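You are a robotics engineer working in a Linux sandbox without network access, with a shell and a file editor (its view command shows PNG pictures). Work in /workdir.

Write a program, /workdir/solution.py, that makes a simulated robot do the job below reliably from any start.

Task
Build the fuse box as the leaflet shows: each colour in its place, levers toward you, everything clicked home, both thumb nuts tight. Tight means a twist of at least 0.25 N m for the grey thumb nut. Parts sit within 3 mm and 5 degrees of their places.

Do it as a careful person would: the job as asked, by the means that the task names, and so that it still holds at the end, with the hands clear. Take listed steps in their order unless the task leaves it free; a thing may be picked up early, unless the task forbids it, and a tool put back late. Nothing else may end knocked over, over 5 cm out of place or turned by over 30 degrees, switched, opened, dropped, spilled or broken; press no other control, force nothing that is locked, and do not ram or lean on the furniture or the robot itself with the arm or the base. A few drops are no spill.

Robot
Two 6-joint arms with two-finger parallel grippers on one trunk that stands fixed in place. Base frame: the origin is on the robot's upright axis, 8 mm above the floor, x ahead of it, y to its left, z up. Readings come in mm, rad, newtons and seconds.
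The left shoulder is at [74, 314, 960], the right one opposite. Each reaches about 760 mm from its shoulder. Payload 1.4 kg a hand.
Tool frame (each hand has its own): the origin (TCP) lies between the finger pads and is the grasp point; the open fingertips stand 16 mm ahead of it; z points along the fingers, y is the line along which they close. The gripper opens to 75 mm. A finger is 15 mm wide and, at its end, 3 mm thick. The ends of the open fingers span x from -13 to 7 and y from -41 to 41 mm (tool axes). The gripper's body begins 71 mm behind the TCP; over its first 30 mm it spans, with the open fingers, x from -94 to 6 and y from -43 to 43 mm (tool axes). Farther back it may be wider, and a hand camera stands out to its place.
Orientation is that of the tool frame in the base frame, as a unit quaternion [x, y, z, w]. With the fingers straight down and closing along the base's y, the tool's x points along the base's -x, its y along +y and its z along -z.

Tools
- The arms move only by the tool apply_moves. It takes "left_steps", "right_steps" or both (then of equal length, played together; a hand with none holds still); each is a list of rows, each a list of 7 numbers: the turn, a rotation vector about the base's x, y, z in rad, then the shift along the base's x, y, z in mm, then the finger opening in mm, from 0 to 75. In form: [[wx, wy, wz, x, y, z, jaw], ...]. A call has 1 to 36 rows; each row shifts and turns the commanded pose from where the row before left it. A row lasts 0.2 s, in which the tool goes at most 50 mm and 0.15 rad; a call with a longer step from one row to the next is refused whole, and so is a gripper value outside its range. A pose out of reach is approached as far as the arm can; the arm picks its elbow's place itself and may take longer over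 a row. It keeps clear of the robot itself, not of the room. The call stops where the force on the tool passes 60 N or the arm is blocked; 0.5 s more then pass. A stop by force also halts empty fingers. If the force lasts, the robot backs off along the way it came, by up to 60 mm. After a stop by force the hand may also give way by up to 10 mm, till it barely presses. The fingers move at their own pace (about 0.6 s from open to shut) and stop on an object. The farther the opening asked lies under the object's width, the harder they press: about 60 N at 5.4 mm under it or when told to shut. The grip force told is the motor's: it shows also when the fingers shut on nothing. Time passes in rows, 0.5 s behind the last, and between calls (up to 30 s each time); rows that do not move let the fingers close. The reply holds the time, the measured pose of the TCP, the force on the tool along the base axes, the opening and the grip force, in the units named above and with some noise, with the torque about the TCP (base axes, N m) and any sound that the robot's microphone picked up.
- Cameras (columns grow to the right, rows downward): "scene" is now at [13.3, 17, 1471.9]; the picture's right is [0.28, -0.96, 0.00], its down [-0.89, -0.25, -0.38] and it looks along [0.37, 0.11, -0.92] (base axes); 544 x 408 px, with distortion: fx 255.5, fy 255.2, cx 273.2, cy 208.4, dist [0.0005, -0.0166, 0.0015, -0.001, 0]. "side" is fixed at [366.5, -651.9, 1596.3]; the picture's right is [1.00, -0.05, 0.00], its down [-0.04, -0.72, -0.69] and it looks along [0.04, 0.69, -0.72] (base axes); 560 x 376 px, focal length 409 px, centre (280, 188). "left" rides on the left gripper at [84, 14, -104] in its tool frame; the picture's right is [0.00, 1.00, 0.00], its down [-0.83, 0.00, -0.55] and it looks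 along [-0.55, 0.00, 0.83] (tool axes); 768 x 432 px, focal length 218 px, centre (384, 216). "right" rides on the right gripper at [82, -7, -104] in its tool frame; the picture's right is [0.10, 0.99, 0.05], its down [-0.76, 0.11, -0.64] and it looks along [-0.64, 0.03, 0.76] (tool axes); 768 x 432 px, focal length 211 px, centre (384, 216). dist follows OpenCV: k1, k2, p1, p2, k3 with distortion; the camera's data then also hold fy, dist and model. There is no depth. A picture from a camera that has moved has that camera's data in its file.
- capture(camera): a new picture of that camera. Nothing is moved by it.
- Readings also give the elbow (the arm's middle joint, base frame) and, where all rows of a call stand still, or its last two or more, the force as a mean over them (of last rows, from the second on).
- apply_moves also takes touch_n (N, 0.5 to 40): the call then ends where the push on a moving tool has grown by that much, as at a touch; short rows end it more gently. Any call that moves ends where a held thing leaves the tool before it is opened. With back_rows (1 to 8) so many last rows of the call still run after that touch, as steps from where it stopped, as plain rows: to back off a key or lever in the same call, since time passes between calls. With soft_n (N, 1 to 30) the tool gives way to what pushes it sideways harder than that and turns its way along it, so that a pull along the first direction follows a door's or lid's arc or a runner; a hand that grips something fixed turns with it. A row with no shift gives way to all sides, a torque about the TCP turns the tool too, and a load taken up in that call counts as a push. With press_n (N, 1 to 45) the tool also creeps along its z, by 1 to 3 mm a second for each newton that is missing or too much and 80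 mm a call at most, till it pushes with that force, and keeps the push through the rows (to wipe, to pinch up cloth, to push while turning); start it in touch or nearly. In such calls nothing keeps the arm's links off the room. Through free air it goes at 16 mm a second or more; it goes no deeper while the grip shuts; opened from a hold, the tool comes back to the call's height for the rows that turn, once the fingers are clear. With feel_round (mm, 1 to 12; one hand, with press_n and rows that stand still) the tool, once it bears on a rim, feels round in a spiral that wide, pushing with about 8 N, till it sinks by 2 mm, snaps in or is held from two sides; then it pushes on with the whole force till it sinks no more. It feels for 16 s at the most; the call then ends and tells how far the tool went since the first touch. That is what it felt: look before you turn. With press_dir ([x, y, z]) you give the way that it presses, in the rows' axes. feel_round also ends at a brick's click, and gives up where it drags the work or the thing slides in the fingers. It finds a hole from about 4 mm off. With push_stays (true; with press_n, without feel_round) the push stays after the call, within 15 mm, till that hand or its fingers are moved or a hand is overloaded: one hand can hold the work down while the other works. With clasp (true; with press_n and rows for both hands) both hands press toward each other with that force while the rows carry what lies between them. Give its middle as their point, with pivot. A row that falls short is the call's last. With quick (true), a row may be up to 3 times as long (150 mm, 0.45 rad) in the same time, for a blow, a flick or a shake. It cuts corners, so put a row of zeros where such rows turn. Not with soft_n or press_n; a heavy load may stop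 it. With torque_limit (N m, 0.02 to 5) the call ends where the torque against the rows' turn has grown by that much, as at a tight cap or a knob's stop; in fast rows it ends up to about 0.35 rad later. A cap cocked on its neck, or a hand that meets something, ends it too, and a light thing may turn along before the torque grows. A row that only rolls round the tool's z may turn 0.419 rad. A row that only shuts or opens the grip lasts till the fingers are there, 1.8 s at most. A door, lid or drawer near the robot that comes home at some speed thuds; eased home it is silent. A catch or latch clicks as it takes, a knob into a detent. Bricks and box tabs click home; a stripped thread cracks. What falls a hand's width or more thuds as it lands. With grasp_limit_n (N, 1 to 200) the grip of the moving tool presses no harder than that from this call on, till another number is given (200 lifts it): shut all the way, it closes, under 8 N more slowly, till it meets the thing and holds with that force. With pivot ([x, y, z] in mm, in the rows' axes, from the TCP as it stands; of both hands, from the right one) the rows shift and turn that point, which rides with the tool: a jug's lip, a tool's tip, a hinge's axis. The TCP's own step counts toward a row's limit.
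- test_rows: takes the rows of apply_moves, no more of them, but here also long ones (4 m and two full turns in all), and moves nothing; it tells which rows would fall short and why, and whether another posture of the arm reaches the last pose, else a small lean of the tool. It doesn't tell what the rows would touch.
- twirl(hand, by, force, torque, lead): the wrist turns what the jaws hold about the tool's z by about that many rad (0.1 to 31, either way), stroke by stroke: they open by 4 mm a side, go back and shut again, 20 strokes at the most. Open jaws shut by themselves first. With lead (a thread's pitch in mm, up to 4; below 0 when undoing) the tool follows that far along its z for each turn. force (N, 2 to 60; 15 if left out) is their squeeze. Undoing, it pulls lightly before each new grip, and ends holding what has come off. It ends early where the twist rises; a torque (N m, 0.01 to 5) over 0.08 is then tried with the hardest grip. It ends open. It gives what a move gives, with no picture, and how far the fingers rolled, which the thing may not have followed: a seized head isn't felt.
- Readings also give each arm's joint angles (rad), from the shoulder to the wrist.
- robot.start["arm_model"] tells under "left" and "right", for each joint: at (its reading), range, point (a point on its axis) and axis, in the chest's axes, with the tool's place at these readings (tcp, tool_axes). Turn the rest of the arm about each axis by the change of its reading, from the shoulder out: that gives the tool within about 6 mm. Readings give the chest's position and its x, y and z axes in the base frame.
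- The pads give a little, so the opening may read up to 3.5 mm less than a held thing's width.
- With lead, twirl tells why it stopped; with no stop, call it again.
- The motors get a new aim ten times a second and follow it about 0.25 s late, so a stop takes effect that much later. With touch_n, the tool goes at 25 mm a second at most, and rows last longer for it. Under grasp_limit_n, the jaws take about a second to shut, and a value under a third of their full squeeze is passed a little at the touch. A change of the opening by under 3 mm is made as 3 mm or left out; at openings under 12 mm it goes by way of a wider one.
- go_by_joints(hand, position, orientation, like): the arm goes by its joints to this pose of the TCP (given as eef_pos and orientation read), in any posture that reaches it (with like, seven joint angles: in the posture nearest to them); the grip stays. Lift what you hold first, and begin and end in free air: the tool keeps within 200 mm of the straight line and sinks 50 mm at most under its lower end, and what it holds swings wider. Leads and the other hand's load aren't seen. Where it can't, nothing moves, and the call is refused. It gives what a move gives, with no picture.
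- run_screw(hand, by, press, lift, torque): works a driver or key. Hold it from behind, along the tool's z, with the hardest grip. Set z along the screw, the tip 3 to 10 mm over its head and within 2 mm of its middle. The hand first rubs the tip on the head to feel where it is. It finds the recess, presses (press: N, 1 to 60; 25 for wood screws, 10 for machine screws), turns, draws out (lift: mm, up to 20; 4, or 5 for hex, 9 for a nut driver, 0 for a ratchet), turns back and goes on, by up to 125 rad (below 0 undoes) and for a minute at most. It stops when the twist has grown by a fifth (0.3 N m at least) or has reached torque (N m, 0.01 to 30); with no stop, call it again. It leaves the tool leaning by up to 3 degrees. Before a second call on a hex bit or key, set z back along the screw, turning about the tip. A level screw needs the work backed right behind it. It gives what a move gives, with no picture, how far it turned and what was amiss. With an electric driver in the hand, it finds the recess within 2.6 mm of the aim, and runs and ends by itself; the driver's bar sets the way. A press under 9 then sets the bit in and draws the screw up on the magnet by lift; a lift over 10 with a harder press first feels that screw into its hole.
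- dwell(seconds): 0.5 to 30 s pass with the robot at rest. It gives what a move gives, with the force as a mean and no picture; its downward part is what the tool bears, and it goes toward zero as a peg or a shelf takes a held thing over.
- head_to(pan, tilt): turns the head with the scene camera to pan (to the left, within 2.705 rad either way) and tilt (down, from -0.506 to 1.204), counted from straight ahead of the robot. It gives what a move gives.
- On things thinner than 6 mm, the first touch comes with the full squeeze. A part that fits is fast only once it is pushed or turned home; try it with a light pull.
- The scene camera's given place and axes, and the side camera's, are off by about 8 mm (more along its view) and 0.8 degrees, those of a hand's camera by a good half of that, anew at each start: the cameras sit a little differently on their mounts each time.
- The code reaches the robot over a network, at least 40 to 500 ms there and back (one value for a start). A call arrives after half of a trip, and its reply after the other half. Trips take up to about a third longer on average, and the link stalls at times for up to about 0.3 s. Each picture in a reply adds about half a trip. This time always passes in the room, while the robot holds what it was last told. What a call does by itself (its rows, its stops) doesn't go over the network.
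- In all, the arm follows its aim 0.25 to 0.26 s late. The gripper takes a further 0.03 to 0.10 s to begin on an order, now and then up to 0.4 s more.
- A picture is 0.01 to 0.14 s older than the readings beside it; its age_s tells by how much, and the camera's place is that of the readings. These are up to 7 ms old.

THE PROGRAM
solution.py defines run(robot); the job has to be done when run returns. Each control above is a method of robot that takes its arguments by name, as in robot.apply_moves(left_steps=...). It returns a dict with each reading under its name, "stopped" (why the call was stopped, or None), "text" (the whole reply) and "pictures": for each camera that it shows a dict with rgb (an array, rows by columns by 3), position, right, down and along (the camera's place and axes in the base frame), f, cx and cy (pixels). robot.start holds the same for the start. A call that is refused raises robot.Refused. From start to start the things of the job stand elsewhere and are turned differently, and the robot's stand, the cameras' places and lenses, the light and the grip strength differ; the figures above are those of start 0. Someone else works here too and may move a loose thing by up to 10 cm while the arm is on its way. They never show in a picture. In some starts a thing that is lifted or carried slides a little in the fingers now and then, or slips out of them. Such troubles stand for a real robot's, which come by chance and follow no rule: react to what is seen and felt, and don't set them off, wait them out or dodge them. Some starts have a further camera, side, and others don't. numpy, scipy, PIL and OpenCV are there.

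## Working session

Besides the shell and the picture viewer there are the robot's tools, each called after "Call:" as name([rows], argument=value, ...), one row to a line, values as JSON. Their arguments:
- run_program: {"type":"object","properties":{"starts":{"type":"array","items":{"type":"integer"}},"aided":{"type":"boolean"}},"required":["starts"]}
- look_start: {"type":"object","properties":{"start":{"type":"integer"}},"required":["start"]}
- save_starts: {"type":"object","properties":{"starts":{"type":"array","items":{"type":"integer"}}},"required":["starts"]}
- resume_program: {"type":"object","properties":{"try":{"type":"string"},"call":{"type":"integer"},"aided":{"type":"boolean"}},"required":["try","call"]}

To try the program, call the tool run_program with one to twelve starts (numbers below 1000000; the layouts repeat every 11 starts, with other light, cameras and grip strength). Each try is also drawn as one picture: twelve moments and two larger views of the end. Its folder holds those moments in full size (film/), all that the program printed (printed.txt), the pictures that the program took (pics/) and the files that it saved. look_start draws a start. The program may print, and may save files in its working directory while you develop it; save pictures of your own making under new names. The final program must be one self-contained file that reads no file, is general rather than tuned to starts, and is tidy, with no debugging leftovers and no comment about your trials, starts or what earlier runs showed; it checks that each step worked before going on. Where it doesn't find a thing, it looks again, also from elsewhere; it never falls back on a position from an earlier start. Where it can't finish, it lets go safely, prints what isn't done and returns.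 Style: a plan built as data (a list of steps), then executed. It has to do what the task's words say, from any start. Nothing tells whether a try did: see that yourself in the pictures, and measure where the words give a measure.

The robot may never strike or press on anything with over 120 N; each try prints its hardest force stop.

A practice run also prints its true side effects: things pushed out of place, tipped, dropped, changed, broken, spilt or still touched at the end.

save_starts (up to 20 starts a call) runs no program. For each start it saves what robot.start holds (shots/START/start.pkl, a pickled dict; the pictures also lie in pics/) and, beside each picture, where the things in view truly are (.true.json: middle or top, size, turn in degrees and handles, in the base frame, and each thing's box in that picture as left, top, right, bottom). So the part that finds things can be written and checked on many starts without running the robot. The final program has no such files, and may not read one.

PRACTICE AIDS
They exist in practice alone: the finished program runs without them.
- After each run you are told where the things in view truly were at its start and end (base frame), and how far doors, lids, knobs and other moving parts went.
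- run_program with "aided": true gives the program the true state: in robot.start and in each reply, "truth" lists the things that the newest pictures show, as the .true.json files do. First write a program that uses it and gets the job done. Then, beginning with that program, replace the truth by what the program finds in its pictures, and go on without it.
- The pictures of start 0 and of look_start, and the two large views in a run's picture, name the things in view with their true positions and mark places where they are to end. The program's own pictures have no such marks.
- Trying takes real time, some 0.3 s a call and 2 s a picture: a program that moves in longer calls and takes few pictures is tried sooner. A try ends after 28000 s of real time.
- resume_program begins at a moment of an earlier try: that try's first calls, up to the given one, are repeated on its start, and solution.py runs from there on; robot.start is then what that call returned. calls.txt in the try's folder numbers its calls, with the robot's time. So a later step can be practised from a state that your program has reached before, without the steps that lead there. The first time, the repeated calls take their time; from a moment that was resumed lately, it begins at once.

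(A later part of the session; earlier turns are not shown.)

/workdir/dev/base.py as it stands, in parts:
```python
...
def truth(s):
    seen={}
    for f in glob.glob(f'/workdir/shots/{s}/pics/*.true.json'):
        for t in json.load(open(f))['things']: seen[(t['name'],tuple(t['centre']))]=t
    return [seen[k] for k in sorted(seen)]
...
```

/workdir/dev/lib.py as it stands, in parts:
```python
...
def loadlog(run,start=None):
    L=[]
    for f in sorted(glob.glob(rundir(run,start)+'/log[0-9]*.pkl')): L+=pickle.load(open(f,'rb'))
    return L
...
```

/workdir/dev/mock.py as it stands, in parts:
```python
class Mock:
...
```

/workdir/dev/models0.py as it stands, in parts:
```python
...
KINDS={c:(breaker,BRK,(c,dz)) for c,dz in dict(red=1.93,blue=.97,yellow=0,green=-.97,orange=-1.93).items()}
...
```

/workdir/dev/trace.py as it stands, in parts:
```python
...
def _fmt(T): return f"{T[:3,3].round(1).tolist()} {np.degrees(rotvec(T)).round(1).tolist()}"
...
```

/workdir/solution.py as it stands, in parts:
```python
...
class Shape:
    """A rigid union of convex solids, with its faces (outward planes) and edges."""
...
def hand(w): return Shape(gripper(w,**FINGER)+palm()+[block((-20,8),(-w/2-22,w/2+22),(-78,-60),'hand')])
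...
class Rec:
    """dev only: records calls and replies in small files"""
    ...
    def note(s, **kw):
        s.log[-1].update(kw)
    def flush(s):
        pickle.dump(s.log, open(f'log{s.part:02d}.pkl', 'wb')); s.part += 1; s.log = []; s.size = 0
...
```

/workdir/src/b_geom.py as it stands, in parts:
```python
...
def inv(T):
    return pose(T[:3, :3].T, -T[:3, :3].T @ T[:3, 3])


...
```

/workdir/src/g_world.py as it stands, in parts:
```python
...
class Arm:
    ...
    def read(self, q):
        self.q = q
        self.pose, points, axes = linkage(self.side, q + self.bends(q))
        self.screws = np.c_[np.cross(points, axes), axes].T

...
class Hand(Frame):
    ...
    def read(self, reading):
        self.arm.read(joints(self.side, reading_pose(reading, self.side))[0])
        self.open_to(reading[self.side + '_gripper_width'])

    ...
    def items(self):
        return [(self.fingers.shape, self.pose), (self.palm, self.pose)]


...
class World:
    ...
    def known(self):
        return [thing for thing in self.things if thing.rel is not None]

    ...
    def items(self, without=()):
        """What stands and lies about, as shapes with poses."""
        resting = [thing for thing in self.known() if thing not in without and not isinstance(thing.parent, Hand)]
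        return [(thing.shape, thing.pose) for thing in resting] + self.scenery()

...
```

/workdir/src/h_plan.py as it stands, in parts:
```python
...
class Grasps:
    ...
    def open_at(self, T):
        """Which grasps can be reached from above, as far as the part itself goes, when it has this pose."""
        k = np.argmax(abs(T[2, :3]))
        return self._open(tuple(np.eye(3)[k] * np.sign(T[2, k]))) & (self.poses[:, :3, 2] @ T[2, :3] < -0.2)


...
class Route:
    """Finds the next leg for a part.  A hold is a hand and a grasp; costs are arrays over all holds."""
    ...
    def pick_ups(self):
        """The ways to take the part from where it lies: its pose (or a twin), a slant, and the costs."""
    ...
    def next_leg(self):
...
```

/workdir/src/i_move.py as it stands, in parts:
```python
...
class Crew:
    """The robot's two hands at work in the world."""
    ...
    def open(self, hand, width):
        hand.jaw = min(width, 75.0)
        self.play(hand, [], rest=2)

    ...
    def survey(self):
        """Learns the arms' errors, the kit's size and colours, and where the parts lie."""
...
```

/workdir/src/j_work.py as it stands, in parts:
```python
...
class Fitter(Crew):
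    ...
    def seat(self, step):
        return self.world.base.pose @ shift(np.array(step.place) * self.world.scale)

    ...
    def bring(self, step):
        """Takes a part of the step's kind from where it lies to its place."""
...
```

```bash
cd /workdir && cat dev/lib.py dev/base.py dev/mock.py dev/runmock.py dev/trace.py dev/rec.py dev/det9.py; ls runs runs/009* | head -60
```

```text
import sys,time,os; sys.path.insert(0,'/workdir/dev')
from base import *
for f in sorted(glob.glob('/workdir/src/*.py'),key=lambda f:f.replace('_',' ')): exec(compile(open(f).read(),f,'exec'))
toolpose=reading_pose
def rundir(run,start=None): return glob.glob(f'/workdir/runs/{run:03d}_start'+('*' if start is None else str(start)))[0]
def overlay(v,E,s=2,win=None,Ms=None):
    o=cv2.resize(v.rgb.astype(np.uint8),None,fx=s,fy=s,interpolation=cv2.INTER_CUBIC)
    for j,e in enumerate(E):
        off=e.places-(e.pixels*e.normal).sum(1)[:,None]; g=(e.trust*np.exp(-.5*off**2)).max(1) if len(off) else []
        for p,q in zip(e.pixels,g): cv2.circle(o,(int((p[0]*s-.5)*16),int((p[1]*s-.5)*16)),16 if s>=2 else 8,(0,255,0) if q>.25 else (255,0,0),-1,cv2.LINE_AA,4)
    if win: o=o[int(win[1]*s):int(win[3]*s),int(win[0]*s):int(win[2]*s)]
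    return o
def loadlog(run,start=None):
    L=[]
    for f in sorted(glob.glob(rundir(run,start)+'/log[0-9]*.pkl')): L+=pickle.load(open(f,'rb'))
    return L
def decode(p): return dict(p,rgb=cv2.imdecode(p['rgb'],1)[:,:,::-1].copy())
def logviews(run,st,flipped=False):
    out=[]; last=None
    for e in loadlog(run,st):
        if 'left_eef_pos' in e['r']: last=e['r']
        if e['name']=='capture':
            for c,p in e['r']['pictures'].items():
                p=decode(p); v=View(flip(p) if flipped and c in SIDES else p); v.cam=c; v.last=last; v.e=e; v.pic=p
                if c in SIDES: v.tool=toolpose(last,c); v.w=last[c+'_gripper_width']
                out.append(v)
    return out
def load9(st):
    """views of run 9 in the board's frame"""
    C=pickle.load(open(f'/workdir/dev/c9_{st}.pkl','rb')); V=logviews(9,st)[1:]; K=inv(C['board'])
    for v,P,T in zip(V,C['poses'],C['tools']):
        v.pose=K@P; v.own=[(Shape(fingers_model(v.w,range(3))),K@T),(Shape(palm_model(v.w)),K@T)]
    sh={k:Shape(KINDS[k].solids,C['scale']) for k in KINDS}
    return V,sh,[(sh['board'],np.eye(4)),(sh['base'],K@C['base']),(Shape(table_model()),np.eye(4))],C
import numpy as np, pickle, cv2, json, glob
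from scipy.spatial.transform import Rotation as Rot
np.set_printoptions(precision=3,suppress=True,linewidth=160)
def shot(s): return pickle.load(open(f'/workdir/shots/{s}/start.pkl','rb'))
def truth(s):
    seen={}
    for f in glob.glob(f'/workdir/shots/{s}/pics/*.true.json'):
        for t in json.load(open(f))['things']: seen[(t['name'],tuple(t['centre']))]=t
    return [seen[k] for k in sorted(seen)]
def ray(p,uv):
    K=np.array([[p['f'],0,p['cx']],[0,p.get('fy',p['f']),p['cy']],[0,0,1.]])
    n=cv2.undistortPoints(np.array([[uv]],float),K,np.array(p.get('dist',np.zeros(5)),float))[0,0]
    d=n[0]*p['right']+n[1]*p['down']+p['along']; return d/np.linalg.norm(d)
def tri(obs):
    A=np.zeros((3,3));b=np.zeros(3)
    for p,uv in obs:
        d=ray(p,uv);M=np.eye(3)-np.outer(d,d);A+=M;b+=M@p['position']
    return np.linalg.solve(A,b)
def onz(p,uv,z):
    d=ray(p,uv); return p['position']+d*(z-p['position'][2])/d[2]
def loadpics(run):
    return [list(r['pictures'].values())[0] for r in pickle.load(open(glob.glob(f'/workdir/runs/{run:03d}_*')[0]+'/log.pkl','rb')) if r['pictures']]
def sheet(ims,cols,name,scale=1):
    h=max(i.shape[0] for i in ims);w=max(i.shape[1] for i in ims)
    rows=(len(ims)+cols-1)//cols; out=np.zeros((rows*h,cols*w,3),np.uint8)
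    for k,i in enumerate(ims):
        if i.ndim==2: i=np.dstack([i]*3)
        out[k//cols*h:k//cols*h+i.shape[0],k%cols*w:k%cols*w+i.shape[1]]=i
    if scale!=1: out=cv2.resize(out,None,fx=scale,fy=scale,interpolation=cv2.INTER_CUBIC if scale>1 else cv2.INTER_AREA)
    cv2.imwrite(f'/workdir/v/{name}.png',out[:,:,::-1])
def zoom(img,x0,y0,x1,y1,s,grid=20,gain=1,gamma=1):
    o=cv2.resize(np.ascontiguousarray(img[y0:y1,x0:x1]),None,fx=s,fy=s,interpolation=cv2.INTER_CUBIC)
    o=np.clip(255*(o/255.*gain)**gamma,0,255).astype(np.uint8)
    if grid:
        for x in range((x0//grid+1)*grid,x1,grid):
            X=int((x-x0+.5)*s); cv2.line(o,(X,0),(X,8),(255,0,0),1); cv2.putText(o,str(x),(X-12,20),0,.4,(255,0,0),1)
            for y in range((y0//grid+1)*grid,y1,grid): cv2.circle(o,(X,int((y-y0+.5)*s)),1,(255,0,0),-1)
        for y in range((y0//grid+1)*grid,y1,grid):
            Y=int((y-y0+.5)*s); cv2.line(o,(0,Y),(8,Y),(255,0,0),1); cv2.putText(o,str(y),(10,Y+4),0,.4,(255,0,0),1)
    return o
def flip(p):
    q=dict(p); q['rgb']=np.ascontiguousarray(p['rgb'][::-1,::-1]); q['right']=-p['right']; q['down']=-p['down']; return q
def plot(series,title='',w=320,h=260,ylim=None):
    im=np.full((h,w,3),255,np.uint8); X=np.concatenate([s[0] for s in series]); Y=np.concatenate([s[1] for s in series])
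    x0,x1=X.min(),X.max()+1e-9; y0,y1=ylim or (Y.min(),Y.max()+1e-9)
    f=lambda x,y:(int(10+(x-x0)/(x1-x0)*(w-20)),int(h-15-(y-y0)/(y1-y0)*(h-30)))
    cv2.line(im,f(x0,0),f(x1,0),(200,200,200)); cv2.line(im,f(0,y0),f(0,y1),(200,200,200))
    for k,(x,y) in enumerate(series):
        c=tuple(int(a) for a in cv2.cvtColor(np.uint8([[[k*47%180,255,200]]]),cv2.COLOR_HSV2RGB)[0,0])
        for a,b in zip(x,y): cv2.circle(im,f(a,b),2,c,-1)
    cv2.putText(im,f'{title} x {x0:.2f}..{x1:.2f} y {y0:.1f}..{y1:.1f}',(3,11),0,.4,(0,0,0)); cv2.rectangle(im,(0,0),(w-1,h-1),(0,0,0)); return im
class Mock:
    class Refused(Exception): pass
    def __init__(s,st,layout):
        s.start=dict(shot(st)); s.rng=np.random.default_rng(st); s.calls=0; s.pics=0; s.clock=0
        s.aim={h:reading_pose(s.start,h) for h in SIDES}; s.at=dict(s.aim); s.w={h:75. for h in SIDES}; s.held={h:None for h in SIDES}
        s.mount={h:inv(s.aim[h])@View(s.start['pictures'][h]).told for h in SIDES}
        s.scale,s.B=layout['scale'],layout['board']; s.sh={k:Shape(KINDS[k].solids,s.scale) for k in KINDS}
        s.things=[[k,T.copy()] for k,T in layout['parts']]
        s.fixed=[(s.sh['board'],s.B),(s.sh['base'],s.B),(Shape(table_model()),s.B),(Shape(leaflet_model(208,'white')),s.B@layout.get('leaflet',shift(-45,240,TABLE_Z)))]
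    def true(s,h):
        a=Arm(None,h); a.read(joints(h,s.at[h])[0]); return a.pose
    def reply(s,text=''):
        r=dict(stopped=None,text=text,clock=s.clock,pictures={})
        for h in SIDES:
            r.update({h+'_eef_pos':s.at[h][:3,3].round(1),h+'_orientation':Rotation.from_matrix(s.at[h][:3,:3]).as_quat().round(3),h+'_gripper_width':s.w[h],h+'_wrist_force':np.zeros(3),h+'_mean force':np.zeros(3),h+'_ft_torque':np.zeros(3),h+'_grasp_force':0})
        return r
    def head_to(s,**k): return s.reply()
    def apply_moves(s,left_steps=None,right_steps=None,**kw):
        s.calls+=1; text=''
        for h,rows in zip(SIDES,(left_steps,right_steps)):
            if not rows: continue
            assert len(rows)<=36; s.clock+=.2*len(rows)+.7; moved=False
            for r in rows:
                r=np.array(r); assert np.linalg.norm(r[:3])<=.15 and np.linalg.norm(r[3:6])<=50 and 0<=r[6]<=75,r
                s.aim[h]=nudge(s.aim[h],np.roll(r[:6],3)); moved|=abs(r[:6]).max()>1e-6
                if joints(h,s.aim[h])[1]<-1: text='out of reach'
            if moved: s.at[h]=nudge(s.aim[h],s.rng.normal(size=6)*spread(.4,.12))
            jaw=rows[-1][6]; T=s.true(h)
            if s.held[h]:
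                s.held[h][0][1]=T@s.held[h][1]
                if jaw>s.w[h]: s.held[h]=None; s.w[h]=jaw
            else:
                if jaw<s.w[h]:
                    g=np.mgrid[-6:7:1.5,-s.w[h]/2:s.w[h]/2:.2,2:15:.7].reshape(3,-1).T
                    for t in s.things:
                        if np.linalg.norm(t[1][:3,3]-T[:3,3])>160: continue
                        m=s.sh[t[0]].depth(apply(inv(t[1])@T,g))>0
                        if m.any():
                            rel=inv(T)@t[1]; k=abs(rel[1,:3]).argmax(); c=g[m].mean(0)
                            if t[0]!='nut': rel=shift(c)@pose(Rotation.align_vectors([[0,1,0]],[rel[:3,k]*np.sign(rel[1,k])])[0].as_matrix())@shift(-c)@rel
                            y=g[s.sh[t[0]].depth(apply(inv(rel),g))>0,1]; rel=shift(0,-(y.max()+y.min())/2,0)@rel
                            s.held[h]=(t,rel); t[1]=T@rel; jaw=np.ptp(y); break
                s.w[h]=jaw
            if kw.get('press_n',0)>=15: text='sound: a click'
        return s.reply(text)
    def capture(s,camera):
        s.pics+=1; p=dict(s.start['pictures'][camera]); p['dist']=None; v=View(p)
        if camera in SIDES:
            P=s.at[camera]@s.mount[camera]; p.update(position=P[:3,3],right=P[:3,0],down=P[:3,1],along=P[:3,2]); v.pose=s.true(camera)@s.mount[camera]
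        items=s.fixed+[(s.sh[k],T) for k,T in s.things]+[(Shape(fingers_model(s.w[h],range(3))+palm_model(s.w[h])),s.true(h)) for h in SIDES]
        p['rgb']=np.clip(Drawing(v,items).rgb,0,255).astype(np.uint8)
        return dict(stopped=None,text='',pictures={camera:p})
exec(open('/workdir/dev/lib.py').read()); exec(open('/workdir/dev/mock.py').read()); exec(open('/workdir/dev/trace.py').read())
for st in map(int,sys.argv[1:]):
    if os.path.exists(f'/workdir/dev/lay{st}.pkl'): L=pickle.load(open(f'/workdir/dev/lay{st}.pkl','rb'))
    else:
        C=pickle.load(open(f'/workdir/dev/c9_{st}.pkl','rb')); L=dict(scale=C['scale'],board=C['board'],parts=[(k,C['board']@T) for k,T in pickle.load(open(f'/workdir/dev/f9_{st}.pkl','rb'))])
    M=Mock(st,L); t=time.time(); run(M); print('start',st,'calls',M.calls,'pics',M.pics,'clock',M.clock,'time',time.time()-t)

import time as _time
def _kit(W,T): return inv(W.base.pose)@T
def _fmt(T): return f"{T[:3,3].round(1).tolist()} {np.degrees(rotvec(T)).round(1).tolist()}"
def _trace():
    def wrap(name):
        f=getattr(Fitter,name)
        def g(self,part,leg,*a):
            W=self.world; s=f"[{getattr(self.robot,'n',0)}] {part.kind} {name} c{leg.cost:.1f}"
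            if leg.hand:
                G=grasps_of(part.kind,W.scale).poses[leg.grasp]; s+=f" {leg.hand.side} at{(G@[*PAD_MIDDLE,1])[:3].round().astype(int).tolist()} y{'xyz'[abs(G[:3,1]).argmax()]} z{G[:3,2].round(1).tolist()} sl{leg.slant:.0f} lean{np.degrees(np.arccos(-(leg.pose@G)[2,2])):.0f}"
            if name=='lay': s+=f" {leg.pose[:2,3].round().tolist()}"
            print(s,flush=True); r=f(self,part,leg,*a)
            if name=='fit' and part.rel is not None:
                D=min((inv(self.seat(a[0]))@part.pose@t for t in KINDS[part.kind].twins),key=lambda D:apart(D,np.eye(4))[1]); print('   off',_fmt(D),f'sup {part.support:.2f} base',_fmt(W.base.rel),flush=True)
            return r
        setattr(Fitter,name,g)
    for n in ('pick','lay','hand_over','fit'): wrap(n)
_trace()

import pickle, time
class Rec:
    """dev only: records calls and replies in small files"""
    def __init__(s, robot):
        s._r = robot; s.start = robot.start; s.Refused = robot.Refused; s.log = []; s.n = 0; s.part = 0; s.size = 0; s.tag = ''
        s._add('start', {}, robot.start)
    def _add(s, name, kw, r):
        d = {k: v for k, v in r.items() if k != 'pictures'}; d['pictures'] = {}
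        for c, p in (r.get('pictures') or {}).items():
            q = dict(p); q['rgb'] = cv2.imencode('.jpg', np.asarray(p['rgb'])[:, :, ::-1], [cv2.IMWRITE_JPEG_QUALITY, 96, cv2.IMWRITE_JPEG_SAMPLING_FACTOR, cv2.IMWRITE_JPEG_SAMPLING_FACTOR_444])[1]
            d['pictures'][c] = q; s.size += q['rgb'].size
        s.log.append(dict(n=s.n, name=name, kw=kw, r=d, tag=s.tag)); s.n += 1; s.size += 3000
    def note(s, **kw):
        s.log[-1].update(kw)
    def flush(s):
        pickle.dump(s.log, open(f'log{s.part:02d}.pkl', 'wb')); s.part += 1; s.log = []; s.size = 0
    def __getattr__(s, name):
        def call(**kw):
            if s.size > 12e6: s.flush()
            r = getattr(s._r, name)(**kw); s._add(name, kw, r); return r
        return call
exec(open('/workdir/dev/lib.py').read())
TN={'cover':'fuse box cover','red':'twenty','blue':'sixteen','yellow':'ten amp','green':'two amp','orange':'night','switch':'residual','blue busbar':'blue comb','brown busbar':'brown comb','earth bar':'green earth','grommet':'cable grommet','strip':'xx','nut':'xx'}
def prep(st):
    V,sh,known,C=load9(st)
    for c in SIDES:
        U=[v for v in V if v.cam==c]
        if U:
            g,p=learn_colours(U,known)
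            for v in U: v.rgb=np.minimum(v.rgb*g,255*g.min()); v.palette=p
    return V,sh,known,C
SEED={'strip':['red','yellow'],'earth bar':['fir']}
def detect(st):
    V,sh,known,C=prep(st); t0=time.time()
    S=Search(V,known,np.eye(4),C['scale']); tr=truth(st); F=[]
    for j,k in enumerate(['cover','strip','blue','red','yellow','green','orange','blue busbar','brown busbar','earth bar','grommet','switch','nut','orange','green','yellow','red','blue']):
        if len(V)<12 and k in('strip','grommet','earth bar'): continue
        for n in range(KINDS[k].count-sum(f[0]==k for f in F)):
            t=time.time(); c=S.candidates(sh[k],KINDS[k].rests[:1 if j<7 else 9],SEED.get(k,[KINDS[k].paint])+['white']*(j>12))
            if not c: print(st,k,'none'); continue
            a,b,T=c[0]; p=apply(T,sh[k].middle)
            d=sorted([(np.linalg.norm((apply(inv(C['board']),q['centre'])-p)[:2]),q['tilt']) for q in tr if q['name'].startswith(TN[k])]+[(999,0)])[0]
            oth=[(round(x,2),round(y,2),*np.round(apart(T@shift(sh[k].middle),U@shift(sh[k].middle)))) for x,y,U in c if apart(T,U)[0]>4 or apart(T,U)[1]>12][:2]
            if a+2*b<.7 or 25<d[0]<999 or abs(np.degrees(np.arccos(T[2,2]))-d[1])>6: print(st,f'{k:13s} {a:.2f} {b:.2f}',p.round(),f'tilt {np.degrees(np.arccos(T[2,2])):.0f} true d {d[0]:.0f} tilt {d[1]:.0f} t {time.time()-t:.1f}',np.array(oth).tolist())
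            if a+2*b>.45 and b>.13: known=known+[(sh[k],T)]; F.append((k,T)); S.explain(known)
    print('time',time.time()-t0); pickle.dump(F,open(f'/workdir/dev/f9_{st}.pkl','wb'))
if __name__=='__main__':
    for st in map(int,sys.argv[1:]): detect(st)
def closeups(V,known,shape,T,n=3,W=500,H=220):
    ims=[]; c=apply(T,shape.middle)
    U=[]
    for v in V:
        if v.shows(c):
            d=Drawing(v,[(shape,T)]+known+v.own,v.window([(shape,T)],8)); U.append((-d.mask(0).sum(),len(U),v,d))
    for _,_,v,d in sorted(U)[:n]:
        h,w=d.rgb.shape[:2]; s=min(W/w,H/h); x,y=d.low
        ims.append(np.vstack([cv2.resize(np.clip(a,0,255).astype(np.uint8)[::-1,::-1],None,fx=s,fy=s,interpolation=cv2.INTER_CUBIC) for a in (v.rgb[y:y+h,x:x+w]*1.2,d.rgb*1.2)]))
    return ims
runs:
002_start1
003_start0
004_start0
006_start0
007_start0
008_start1
008_start10
008_start3
008_start4
008_start6
008_start7
009_start0
009_start1
009_start10
009_start2
009_start3
009_start4
009_start5
009_start6
009_start7
009_start8
009_start9

runs/009_start0:
calls.txt
film
film.png
log00.pkl
pics
printed.txt
solution.py

runs/009_start1:
calls.txt
film
film.png
log00.pkl
pics
printed.txt
solution.py

runs/009_start10:
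calls.txt
film
film.png
log00.pkl
pics
printed.txt
solution.py

runs/009_start2:
calls.txt
film
film.png
log00.pkl
pics
printed.txt
solution.py
```

View /workdir/start0/pics/000_scene.png

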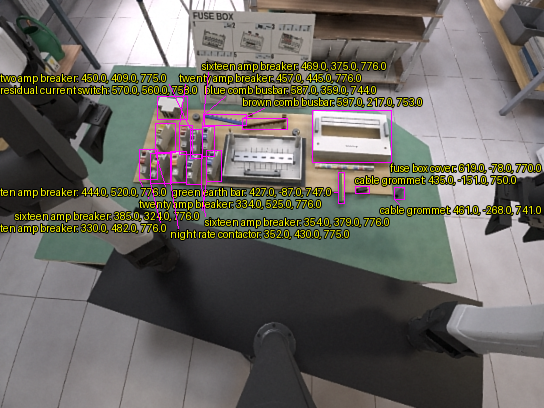

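```bash
cd /workdir && ls -lat v | head -30; cat > /tmp/t.py <<'E'
exec(open('/workdir/dev/base.py').read())
for t in truth(0): print({k:v for k,v in t.items() if k not in('box',)})
E
python3 /tmp/t.py
```

```text
total 19344
-rw-r--r-- 1 agent agent   33847 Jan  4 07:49 a.png
-rw-r--r-- 1 agent agent 2094976 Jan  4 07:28 b.png
drwxr-xr-x 2 agent agent    4096 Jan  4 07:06 .
drwxr-xr-x 9 agent agent    4096 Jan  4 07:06 ..
-rw-r--r-- 1 agent agent 2371240 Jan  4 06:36 det10.png
-rw-r--r-- 1 agent agent 2397441 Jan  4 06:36 det4.png
-rw-r--r-- 1 agent agent 2426252 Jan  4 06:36 det7.png
-rw-r--r-- 1 agent agent 2391116 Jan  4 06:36 det1.png
-rw-r--r-- 1 agent agent 2390113 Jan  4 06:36 det3.png
-rw-r--r-- 1 agent agent 2491552 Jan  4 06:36 det6.png
-rw-r--r-- 1 agent agent 3182934 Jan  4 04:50 c.png
{'name': 'blue comb busbar', 'centre': [587.0, 359.0, 744.0], 'size': [157.0, 6.0, 19.0], 'yaw': 92.0, 'tilt': 90, 'foot_top_z': [741.0, 747.0]}
{'name': 'brown comb busbar', 'centre': [597.0, 217.0, 753.0], 'size': [157.0, 6.0, 19.0], 'yaw': 118.0, 'tilt': 4, 'foot_top_z': [741.0, 766.0]}
{'name': 'cable grommet', 'centre': [435.0, -151.0, 750.0], 'size': [35.0, 12.0, 17.0], 'yaw': 117.0, 'tilt': 0, 'foot_top_z': [741.0, 758.0]}
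{'name': 'cable grommet', 'centre': [461.0, -268.0, 741.0], 'size': [35.0, 12.0, 17.0], 'yaw': -26.0, 'tilt': 0, 'foot_top_z': [732.0, 749.0]}
{'name': 'fuse box cover', 'centre': [619.0, -78.0, 770.0], 'size': [248.0, 165.0, 59.0], 'yaw': 101.0, 'tilt': 0, 'foot_top_z': [741.0, 800.0]}
{'name': 'green earth bar', 'centre': [427.0, -87.0, 747.0], 'size': [107.0, 12.0, 15.0], 'yaw': 10.0, 'tilt': 90, 'foot_top_z': [741.0, 753.0]}
{'name': 'night rate contactor', 'centre': [352.0, 430.0, 775.0], 'size': [17.0, 87.0, 67.0], 'yaw': 106.0, 'tilt': 0, 'foot_top_z': [741.0, 808.0]}
{'name': 'residual current switch', 'centre': [570.0, 560.0, 758.0], 'size': [34.0, 87.0, 72.0], 'yaw': 60.0, 'tilt': 90, 'foot_top_z': [741.0, 775.0]}
{'name': 'sixteen amp breaker', 'centre': [354.0, 379.0, 776.0], 'size': [17.0, 87.0, 70.0], 'yaw': -81.0, 'tilt': 0, 'foot_top_z': [741.0, 811.0]}
{'name': 'sixteen amp breaker', 'centre': [385.0, 324.0, 776.0], 'size': [17.0, 87.0, 70.0], 'yaw': 95.0, 'tilt': 0, 'foot_top_z': [741.0, 811.0]}
{'name': 'sixteen amp breaker', 'centre': [469.0, 375.0, 776.0], 'size': [17.0, 87.0, 70.0], 'yaw': 102.0, 'tilt': 0, 'foot_top_z': [741.0, 811.0]}
{'name': 'ten amp breaker', 'centre': [330.0, 482.0, 776.0], 'size': [17.0, 87.0, 69.0], 'yaw': 88.0, 'tilt': 0, 'foot_top_z': [741.0, 810.0]}
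{'name': 'ten amp breaker', 'centre': [444.0, 520.0, 776.0], 'size': [17.0, 87.0, 69.0], 'yaw': -90.0, 'tilt': 0, 'foot_top_z': [741.0, 810.0]}
{'name': 'twenty amp breaker', 'centre': [334.0, 525.0, 776.0], 'size': [17.0, 87.0, 71.0], 'yaw': 100.0, 'tilt': 0, 'foot_top_z': [741.0, 812.0]}
{'name': 'twenty amp breaker', 'centre': [457.0, 445.0, 776.0], 'size': [17.0, 87.0, 71.0], 'yaw': -77.0, 'tilt': 0, 'foot_top_z': [741.0, 812.0]}
{'name': 'two amp breaker', 'centre': [450.0, 409.0, 775.0], 'size': [17.0, 87.0, 68.0], 'yaw': -73.0, 'tilt': 0, 'foot_top_z': [741.0, 809.0]}
```

```bash
cd /workdir && cat > /tmp/t.py <<'E'
exec(open('/workdir/dev/lib.py').read()); exec(open('/workdir/dev/mock.py').read()); exec(open('/workdir/dev/trace.py').read())
st=4
C=pickle.load(open(f'/workdir/dev/c9_{st}.pkl','rb')); L=dict(scale=C['scale'],board=C['board'],parts=[(k,C['board']@T) for k,T in pickle.load(open(f'/workdir/dev/f9_{st}.pkl','rb'))])
M=Mock(st,L); F=Fitter(M); t=time.time(); F.survey(); print(time.time()-t)
for p in F.world.parts: print(p.kind, None if p.rel is None else _fmt(p.rel))
print()
for k,T in L['parts']: print(k,_fmt(inv(L['board'])@T))
F.robot=None
pickle.dump(F,open('/tmp/F.pkl','wb'))
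E
OMP_NUM_THREADS=1 python3 /tmp/t.py; ls -la /tmp/F.pkl
```

```text
35.90982532501221
cover [261.7, 106.9, -2.0] [-0.1, -0.4, -173.1]
strip [289.3, -27.6, -0.9] [0.0, 2.2, 167.5]
blue [-161.0, -54.1, -2.2] [-0.1, -0.9, -166.6]
blue [-214.2, -49.8, -1.5] [-0.8, -0.3, 17.5]
blue [-212.1, 70.1, -1.9] [-0.4, 1.0, 171.0]
red [-366.3, -68.3, -1.9] [-0.7, 0.1, 65.4]
red [-272.4, 57.6, -1.8] [0.2, 1.2, 154.8]
yellow [-277.5, -64.6, -0.7] [3.3, -1.2, -141.0]
yellow [-180.4, 48.0, -2.4] [-0.3, -0.1, -2.2]
green [-321.3, 36.2, -0.9] [-0.1, -0.6, -9.5]
orange [-419.5, 74.8, 8.3] [122.4, -7.4, 122.5]
blue busbar [-0.7, 181.4, 9.9] [-0.2, -1.0, -179.9]
brown busbar [-0.7, 131.7, 10.0] [-0.1, -0.8, -180.0]
earth bar [214.0, -59.0, -1.7] [1.3, -0.1, -15.0]
grommet [335.4, -88.3, -1.2] [-0.1, -1.6, -52.0]
grommet [152.7, -199.4, -11.7] [0.8, -0.5, -108.7]
switch [-282.1, 179.6, 15.2] [4.9, -90.1, 4.9]
nut [-135.2, 188.8, -2.6] [-4.0, 2.9, 143.4]
nut [-254.3, 165.5, -1.7] [0.5, -1.9, -135.5]

cover [261.9, 106.9, -2.0] [-0.1, -0.4, -173.1]
strip [289.5, -27.7, -0.9] [0.0, 2.5, 167.5]
blue [-161.2, -54.1, -2.1] [-0.5, -0.7, -166.6]
blue [-214.4, -49.9, -1.6] [-0.9, -0.2, 17.5]
blue [-212.2, 70.2, -1.9] [-0.4, 1.1, 171.0]
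red [-272.6, 57.7, -1.8] [0.2, 1.2, 154.8]
red [-366.6, -68.4, -1.9] [-0.7, 0.1, 65.4]
yellow [-180.5, 48.1, -2.4] [-0.3, -0.2, -2.2]
yellow [-277.7, -64.7, -0.7] [3.3, -1.2, -141.1]
green [-321.6, 36.3, -0.9] [-0.1, -0.6, -9.5]
blue busbar [-0.7, 181.8, 9.3] [-1.4, 0.2, 0.1]
brown busbar [-0.7, 132.0, 9.5] [-0.9, 0.2, 0.0]
earth bar [214.1, -59.1, -1.7] [-0.2, -1.8, 165.0]
grommet [335.6, -88.4, -1.1] [-2.1, 0.0, 127.9]
grommet [152.8, -199.5, -11.5] [0.9, -0.5, -108.7]
switch [-282.3, 179.8, 15.1] [4.9, -90.3, 4.9]
nut [-135.5, 189.1, -3.0] [2.0, -4.4, -159.0]
nut [-254.4, 166.0, -2.2] [1.0, -1.8, -138.8]
orange [-419.8, 74.8, 8.3] [122.4, -7.4, 122.6]
-rw-r--r-- 1 agent agent 870913 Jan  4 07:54 /tmp/F.pkl
```

```bash
cd /workdir && cat > /tmp/t.py <<'E'
exec(open('/workdir/dev/lib.py').read()); exec(open('/workdir/dev/mock.py').read()); exec(open('/workdir/dev/trace.py').read())
F=pickle.load(open('/tmp/F.pkl','rb')); W=F.world
print(_fmt(W.base.pose))
for step in (PLAN[0],PLAN[1],PLAN[13]):
  for part in W.parts:
    if part.kind!=step.kind: continue
    R=Route(W,part,[F.seat(step)@t for t in KINDS[step.kind].twins],[])
    print(step, F.seat(step)[:3,3], len(R.poses))
    print(' pick',[np.isfinite(c).sum(1).tolist() for *_,c in R.pick_ups()])
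    print(' open',[R.grasps.open_at(T).sum() for T in R.goals])
    print(' reach',[np.isfinite(R.at(T,None)).sum(1).tolist() for T in R.goals])
    print(' end',[np.isfinite(R.at(T,R.relief)).sum(1).tolist() for T in R.goals])
    l=R.next_leg(); print(l and (l.action,l.cost))
E
OMP_NUM_THREADS=1 python3 /tmp/t.py
```

```text
[512.2, 9.4, 756.8] [0.0, -0.0, -84.1]
Step(kind='grommet', place=(-43.5, 80, 6.1), entry=18, aside=0.0) [586.08   60.161 762.855] 1252
 pick [[0, 91], [0, 91], [0, 92], [0, 92]]
 open [np.int64(422), np.int64(422), np.int64(422), np.int64(422)]
 reach [[113, 46], [113, 46], [113, 46], [113, 46]]
 end [[0, 0], [0, 0], [0, 0], [0, 0]]
None
Step(kind='grommet', place=(-43.5, 80, 6.1), entry=18, aside=0.0) [586.08   60.161 762.855] 1252
 pick [[21, 102], [21, 102], [21, 105], [21, 105]]
 open [np.int64(422), np.int64(422), np.int64(422), np.int64(422)]
 reach [[113, 46], [113, 46], [113, 46], [113, 46]]
 end [[0, 0], [0, 0], [0, 0], [0, 0]]
None
Step(kind='grommet', place=(43.5, 80, 6.1), entry=18, aside=0.0) [594.954 -25.048 762.844] 1252
 pick [[0, 91], [0, 91], [0, 92], [0, 92]]
 open [np.int64(422), np.int64(422), np.int64(422), np.int64(422)]
 reach [[58, 42], [58, 42], [58, 42], [58, 42]]
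 end [[0, 0], [0, 0], [0, 0], [0, 0]]
None
Step(kind='grommet', place=(43.5, 80, 6.1), entry=18, aside=0.0) [594.954 -25.048 762.844] 1252
 pick [[21, 102], [21, 102], [21, 105], [21, 105]]
 open [np.int64(422), np.int64(422), np.int64(422), np.int64(422)]
 reach [[58, 42], [58, 42], [58, 42], [58, 42]]
 end [[0, 0], [0, 0], [0, 0], [0, 0]]
None
Step(kind='blue busbar', place=(0, 39.1, 48.8), entry=10, aside=0.0) [550.446  13.378 804.884] 2704
 pick [[0, 0], [0, 0], [0, 0], [0, 0], [0, 0], [0, 0], [0, 0], [0, 0], [0, 0], [0, 0]]
 open [np.int64(360), np.int64(360)]
 reach [[84, 57], [84, 57]]
 end [[20, 8], [20, 8]]
None
```

```bash
cd /workdir && head -12 runs/009_start4/calls.txt | cut -c1-220; ls runs/009_start4/pics | head -5; du -sh runs/009_start4/* ; df -h /workdir | tail -1; cat > /tmp/t.py <<'E'
exec(open('/workdir/dev/lib.py').read())
L=loadlog(9,4)
for e in L[:8]: print(e['n'],e['name'],list(e['r'])[-4:])
print(L[3]['r']['text']); print(L[4]['r']['text'][:600]); print(L[4]['r'].get('truth'))
E
python3 /tmp/t.py | cut -c1-1500
```

```text
1 2.6 s apply_moves
2 5.8 s apply_moves
3 6.3 s capture
4 11.6 s apply_moves
5 12.0 s capture
6 15.1 s apply_moves
7 15.6 s capture
8 19.8 s apply_moves
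9 20.3 s capture
10 23.4 s apply_moves
11 23.9 s capture
12 26.2 s apply_moves
000_left.json
000_left.png
000_right.json
000_right.png
000_scene.json
4.0K	runs/009_start4/calls.txt
2.9M	runs/009_start4/film
1.5M	runs/009_start4/film.png
3.3M	runs/009_start4/log00.pkl
9.3M	runs/009_start4/pics
4.0K	runs/009_start4/printed.txt
36K	runs/009_start4/solution.py
/dev/vda        252G  1.9G   80G   3% /
0 start ['head pan, tilt', 'truth', 'arm_model', 'pictures']
1 apply_moves ['chest axes', 'head pan, tilt', 'truth', 'pictures']
2 apply_moves ['chest axes', 'head pan, tilt', 'truth', 'pictures']
3 capture ['text', 'taken', 'truth', 'pictures']
4 apply_moves ['chest axes', 'head pan, tilt', 'truth', 'pictures']
5 capture ['text', 'taken', 'truth', 'pictures']
6 apply_moves ['chest axes', 'head pan, tilt', 'truth', 'pictures']
7 capture ['text', 'taken', 'truth', 'pictures']
taken
clock: 11.6
left_eef_pos: [495.4, 50.7, 944.7]
left_orientation: [0.254, 0.951, -0.047, 0.167]
left_wrist_force: [-4.9, 2.9, -1.8]
left_mean force: [-5.93, 2.45, -1.93]
left_ft_torque: [0.01, 0.03, -0.03]
left_gripper_width: 75.0
left_grasp_force: 0.1
left_joint angles: [0.52, 0.82, 0.0, 0.81, 1.164, 1.567, -0.003]
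left_elbow: [245.0, 194.0, 1140.1]
right_eef_pos: [228.7, -518.0, 960.3]
right_orientation: [0.441, 0.898, -0.001, 0.0]
right_wrist_force: [0.1, -0.4, -0.5]
right_mean force: [-0.04, 0.35, -0.05]
right_ft_torque: [-0.03, 0.02, -0.01]
right_gripper_width: 75.0
right_grasp_force: 0.0

[{'name': 'cable grommet', 'centre': [471.0, -320.0, 762.0], 'size': [34.0, 11.0, 17.0], 'yaw': 45.0, 'tilt': 0, 'foot_top_z': [754.0, 770.0]}, {'name': 'cable grommet', 'centre': [336.0, -155.0, 753.0], 'size': [34.0, 11.0, 17.0], 'yaw': -12.0, 'tilt': 0, 'foot_top_z': [745.0, 762.0]}, {'name': 'brown comb busbar', 'centre': [644.0, 41.0, 767.0], 'size': [154.0, 6.0, 19.0], 'yaw': -82.0, 'tilt': 0, 'foot_top_z': [758.0, 777.0]}, {'name': 'blue comb busbar', 'centre': [693.0, 48.0, 767.0], 'size': [154.0, 6.0, 19.0], 'yaw': -82.0, 'tilt': 0, 'foot_top_z': [758.0, 777.0]}, {'name': 'fuse box cover', 'centre': [655.0, -222.0, 782.0], 'size': [243.0, 162.0, 57.0], 'yaw': 104.0, 'tilt': 0, 'foot_top_z': [754.0, 811.0]}, {'name': 'green earth bar', 'centre': [483.0, -197.0, 761.0], 'size': [105.0, 11.0, 15.0], 'yaw': 83.0, 'tilt': 0, 'foot_top_z': [754.0, 768.0]}, {'name': 'residual current switch', 'centre': [647.0, 361.0, 770.0], 'size': [34.0, 86.0, 70.0], 'yaw': 117.0, 'tilt': 90, 'foot_top_z': [754.0, 787.0]}, {'name': 'twenty amp breaker', 'centre': [536.0, 300.0, 788.0], 'size': [17.0, 86.0, 69.0], 'yaw': 72.0, 'tilt': 0, 'foot_top_z': [754.0, 823.0]}, {'name': 'sixteen amp breaker', 'centre': [436.0, 228.0, 788.0], 'size': [17.0, 86.0, 68.0], 'yaw': -65.0, 'tilt': 0, 'foot_top_z': [754.0, 822.0]}, {'name': 'ten amp breaker', 'centre': [538.0, 208.0, 787.0], 'size': [17.0, 86.0, 68.0], 'yaw': -85.0, 'tilt': 0, 'foot_top_z': [754.0, 821.0]}, {'name': 'sixteen amp breaker', '
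```

```bash
cd /workdir && cat > dev/ckpt.py <<'E'

import pickle, io, zlib, base64, traceback
class _P(pickle.Pickler):
    def persistent_id(s, o):
        if isinstance(o, type) and globals().get(o.__name__) is o and o is not Rotation: return o.__name__
        if type(o).__name__ in ('Rec', 'Mock'): return 'ROBOT'
def dump_state(F):
    b = io.BytesIO(); _P(b).dump(F); return zlib.compress(b.getvalue(), 1)
def load_state(data, robot=None):
    class U(pickle.Unpickler):
        def persistent_load(s, i): return robot if i == 'ROBOT' else globals()[i]
    F = U(io.BytesIO(zlib.decompress(data))).load()
    for t in F.world.things: t.shape = Shape(KINDS[t.kind].solids, F.world.scale)
    return F
E
cat > dev/tail.py <<'E'

def _hooks():
    look = Crew.look
    def look2(self, hand, *a, **k):
        v = look(self, hand, *a, **k); W = self.world
        self.robot.note(cam=v.pose, gain=hand.gain, palette=hand.palette, scale=W.scale, leaflet=W.leaflet_rel,
                        things=[(t.kind, t.pose, t.shown, t.support, getattr(t.parent, 'side', None)) for t in W.known()],
                        hands={h.side: (h.pose, h.width) for h in self.hands})
        return v
    Crew.look = look2
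    def wrap(name):
        f = getattr(Fitter, name)
        def g(self, *a, **k):
            open(f'ck{self.robot.n - 1:04d}_{name}.bin', 'wb').write(dump_state(self))
            return f(self, *a, **k)
        setattr(Fitter, name, g)
    for n in CHECKPOINTS:
        if hasattr(Fitter, n): wrap(n)
CHECKPOINTS = ('pick', 'lay', 'hand_over', 'fit', 'tighten', 'push_home', 'drag')
_hooks()
_run = run
def run(robot):
    R = Rec(robot); t = _time.process_time()
    try:
        if RESUME:
            R.n = RESUME[0] + 1; F = load_state(base64.b64decode(RESUME[1]), R)
        else:
            F = Fitter(R); F.survey(); open(f'ck{R.n - 1:04d}_survey.bin', 'wb').write(dump_state(F))
            print('missing', [p.kind for p in F.world.parts if p.rel is None], f'scale {F.world.scale:.3f}')
        experiment(F)
    except BaseException:
        print(traceback.format_exc()[-700:])
    print(f'calls {R.n} cpu {_time.process_time() - t:.0f}'); R.flush()
E
cat > dev/build.py <<'E'
"""build.py [final] | [exp file] [run start call]"""
import sys, glob, base64
src = ''.join(open(f).read() for f in sorted(glob.glob('/workdir/src/*.py'), key=lambda f: f.replace('_', ' ')))
a = sys.argv[1:]
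if a != ['final']:
    for n in ('rec', 'trace', 'ckpt', 'tail'): src += open(f'/workdir/dev/{n}.py').read()
    src += '\n' + open(f'/workdir/exp/{a[0]}.py').read()
    resume = None
    if len(a) > 1:
        f = glob.glob(f'/workdir/runs/{int(a[1]):03d}_start{a[2]}*/ck{int(a[3]):04d}_*.bin')[0]; print(f)
        resume = (int(a[3]), base64.b64encode(open(f, 'rb').read()))
    src += f'\nRESUME = {resume!r}\n'
compile(src, 'solution.py', 'exec'); open('/workdir/solution.py', 'w').write(src); print(len(src))
E
mkdir -p exp; cat > exp/e1.py <<'E'
def experiment(F):
    for step in PLAN[2:6]:
        print(step.kind, F.bring(step))
E
python3 dev/build.py e1
```

```text
101845
```

Call:
run_program(starts=[4], aided=true)

```text
start 4: the program ran to its end; ended at 664 s after 340 calls; force stops 3, the hardest at 70 N; side effects: fb main is still touched; fb way2 is still touched; picture: runs/010_start4/film.png
truly, at the start (base frame, mm): cable grommet middle [471.0, -320.0, 762.0], turned 45.0 degrees; cable grommet middle [336.0, -155.0, 753.0], turned -12.0 degrees; brown comb busbar middle [644.0, 41.0, 767.0], turned -82.0 degrees; blue comb busbar middle [693.0, 48.0, 767.0], turned -82.0 degrees; fuse box cover middle [655.0, -222.0, 782.0], turned 104.0 degrees; green earth bar middle [483.0, -197.0, 761.0], turned 83.0 degrees; residual current switch middle [647.0, 361.0, 770.0], turned 117.0 degrees; twenty amp breaker middle [536.0, 300.0, 788.0], turned 72.0 degrees; sixteen amp breaker middle [436.0, 228.0, 788.0], turned -65.0 degrees; ten amp breaker middle [538.0, 208.0, 787.0], turned -85.0 degrees; sixteen amp breaker middle [439.0, 174.0, 788.0], turned 111.0 degrees; twenty amp breaker middle [397.0, 378.0, 788.0], turned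 -17.0 degrees; ten amp breaker middle [412.0, 291.0, 787.0], turned 138.0 degrees; sixteen amp breaker middle [556.0, 242.0, 788.0], turned 88.0 degrees; two amp breaker middle [508.0, 347.0, 787.0], turned -92.0 degrees; night rate contactor middle [534.0, 417.0, 762.0], turned 150.0 degrees
truly, at the end (base frame, mm): cable grommet middle [471.0, -321.0, 762.0], turned 45.0 degrees; cable grommet middle [336.0, -155.0, 753.0], turned -12.0 degrees; brown comb busbar middle [644.0, 41.0, 767.0], turned -82.0 degrees; blue comb busbar middle [693.0, 47.0, 767.0], turned -82.0 degrees; fuse box cover middle [655.0, -222.0, 782.0], turned 104.0 degrees; green earth bar middle [466.0, 4.0, 780.0], turned 100.0 degrees; residual current switch middle [264.0, -528.0, 924.0], turned 130.0 degrees; twenty amp breaker middle [537.0, 300.0, 788.0], turned 72.0 degrees; sixteen amp breaker middle [520.0, 68.0, 792.0], turned 174.0 degrees; ten amp breaker middle [538.0, 207.0, 787.0], turned -85.0 degrees; sixteen amp breaker middle [450.0, 149.0, 777.0], turned 113.0 degrees; twenty amp breaker middle [525.0, 27.0, 776.0], turned -1.0 degrees; ten amp breaker middle [413.0, 291.0, 787.0], turned 138.0 degrees; sixteen amp breaker middle [557.0, 242.0, 788.0], turned 88.0 degrees; two amp breaker middle [509.0, 347.0, 787.0], turned -92.0 degrees; night rate contactor middle [534.0, 417.0, 762.0], turned 158.0 degrees
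missing [] scale 0.984
[42] earth bar pick c2.1 right at[0, 0, 10] yy z[-0.3, 0.0, -1.0] sl0 lean15
[57] earth bar fit c0.4
earth bar: the right arm stopped: stopped in row 1 (right hand): the force on the tool passed its limit at 70 N (the readings are from after the stop); the commanded pose is now the measured one
[80] earth bar fit c0.4
   off [2.2, -0.8, -28.9] [-0.6, -0.5, -0.4] sup 0.00 base [-0.0, 0.4, 0.2] [-0.1, -0.0, -0.1]
earth bar True
[104] switch pick c22.9 left at[-15, 32, 21] yz z[0.9, -0.5, 0.0] sl0 lean30
[116] switch lay c17.4 [309.0, 28.0]
[124] switch pick c11.2 right at[-17, 0, 57] yy z[0.9, 0.0, -0.5] sl0 lean30
switch: the fingers shut to 0.0 mm, not 42.5 mm
[140] switch pick c12.2 right at[0, 0, 62] yy z[0.9, 0.0, -0.5] sl0 lean30
switch: the switch is not where it was
[151] switch pick c4.6 right at[0, 0, 61] yy z[-0.9, 0.0, -0.5] sl0 lean31
switch: the right arm stopped: stopped in row 3 (right hand): the force on the tool passed its limit at 60 N (the readings are from after the stop); the commanded pose is now the measured one
[176] switch pick c10.9 right at[11, 0, 52] yy z[-0.7, 0.0, -0.7] sl0 lean46
switch: the fingers shut to 0.0 mm, not 42.5 mm
[188] switch pick c14.0 right at[0, 0, 62] yy z[-1.0, 0.0, -0.3] sl0 lean15
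switch: the switch is not where it was
[199] switch pick c6.2 right at[17, 0, 52] yy z[-0.7, 0.0, -0.7] sl0 lean45
switch False
[213] red pick c1.7 left at[0, 0, 52] yy z[0.3, 0.0, -1.0] sl0 lean15
[227] red fit c0.6
   off [-2.5, -1.6, -11.5] [-0.3, -0.2, 0.4] sup 0.06 base [1.2, 5.8, 0.8] [-0.2, -0.2, 2.4]
red True
[251] blue pick c2.2 left at[0, 0, 57] yy z[0.5, 0.0, -0.9] sl0 lean30
[268] blue fit c0.7
blue: the left arm stopped: stopped in row 1 (left hand): the force on the tool passed its limit at 63 N (the readings are from after the stop); the commanded pose is now the measured one
[304] blue fit c1.4
   off [15.0, -0.3, -23.2] [-1.0, -4.4, 0.4] sup 0.03 base [-0.9, 7.5, 0.8] [-0.2, -0.2, 2.5]
blue True
calls 341 cpu 61
```

View /workdir/runs/010_start4/film.png

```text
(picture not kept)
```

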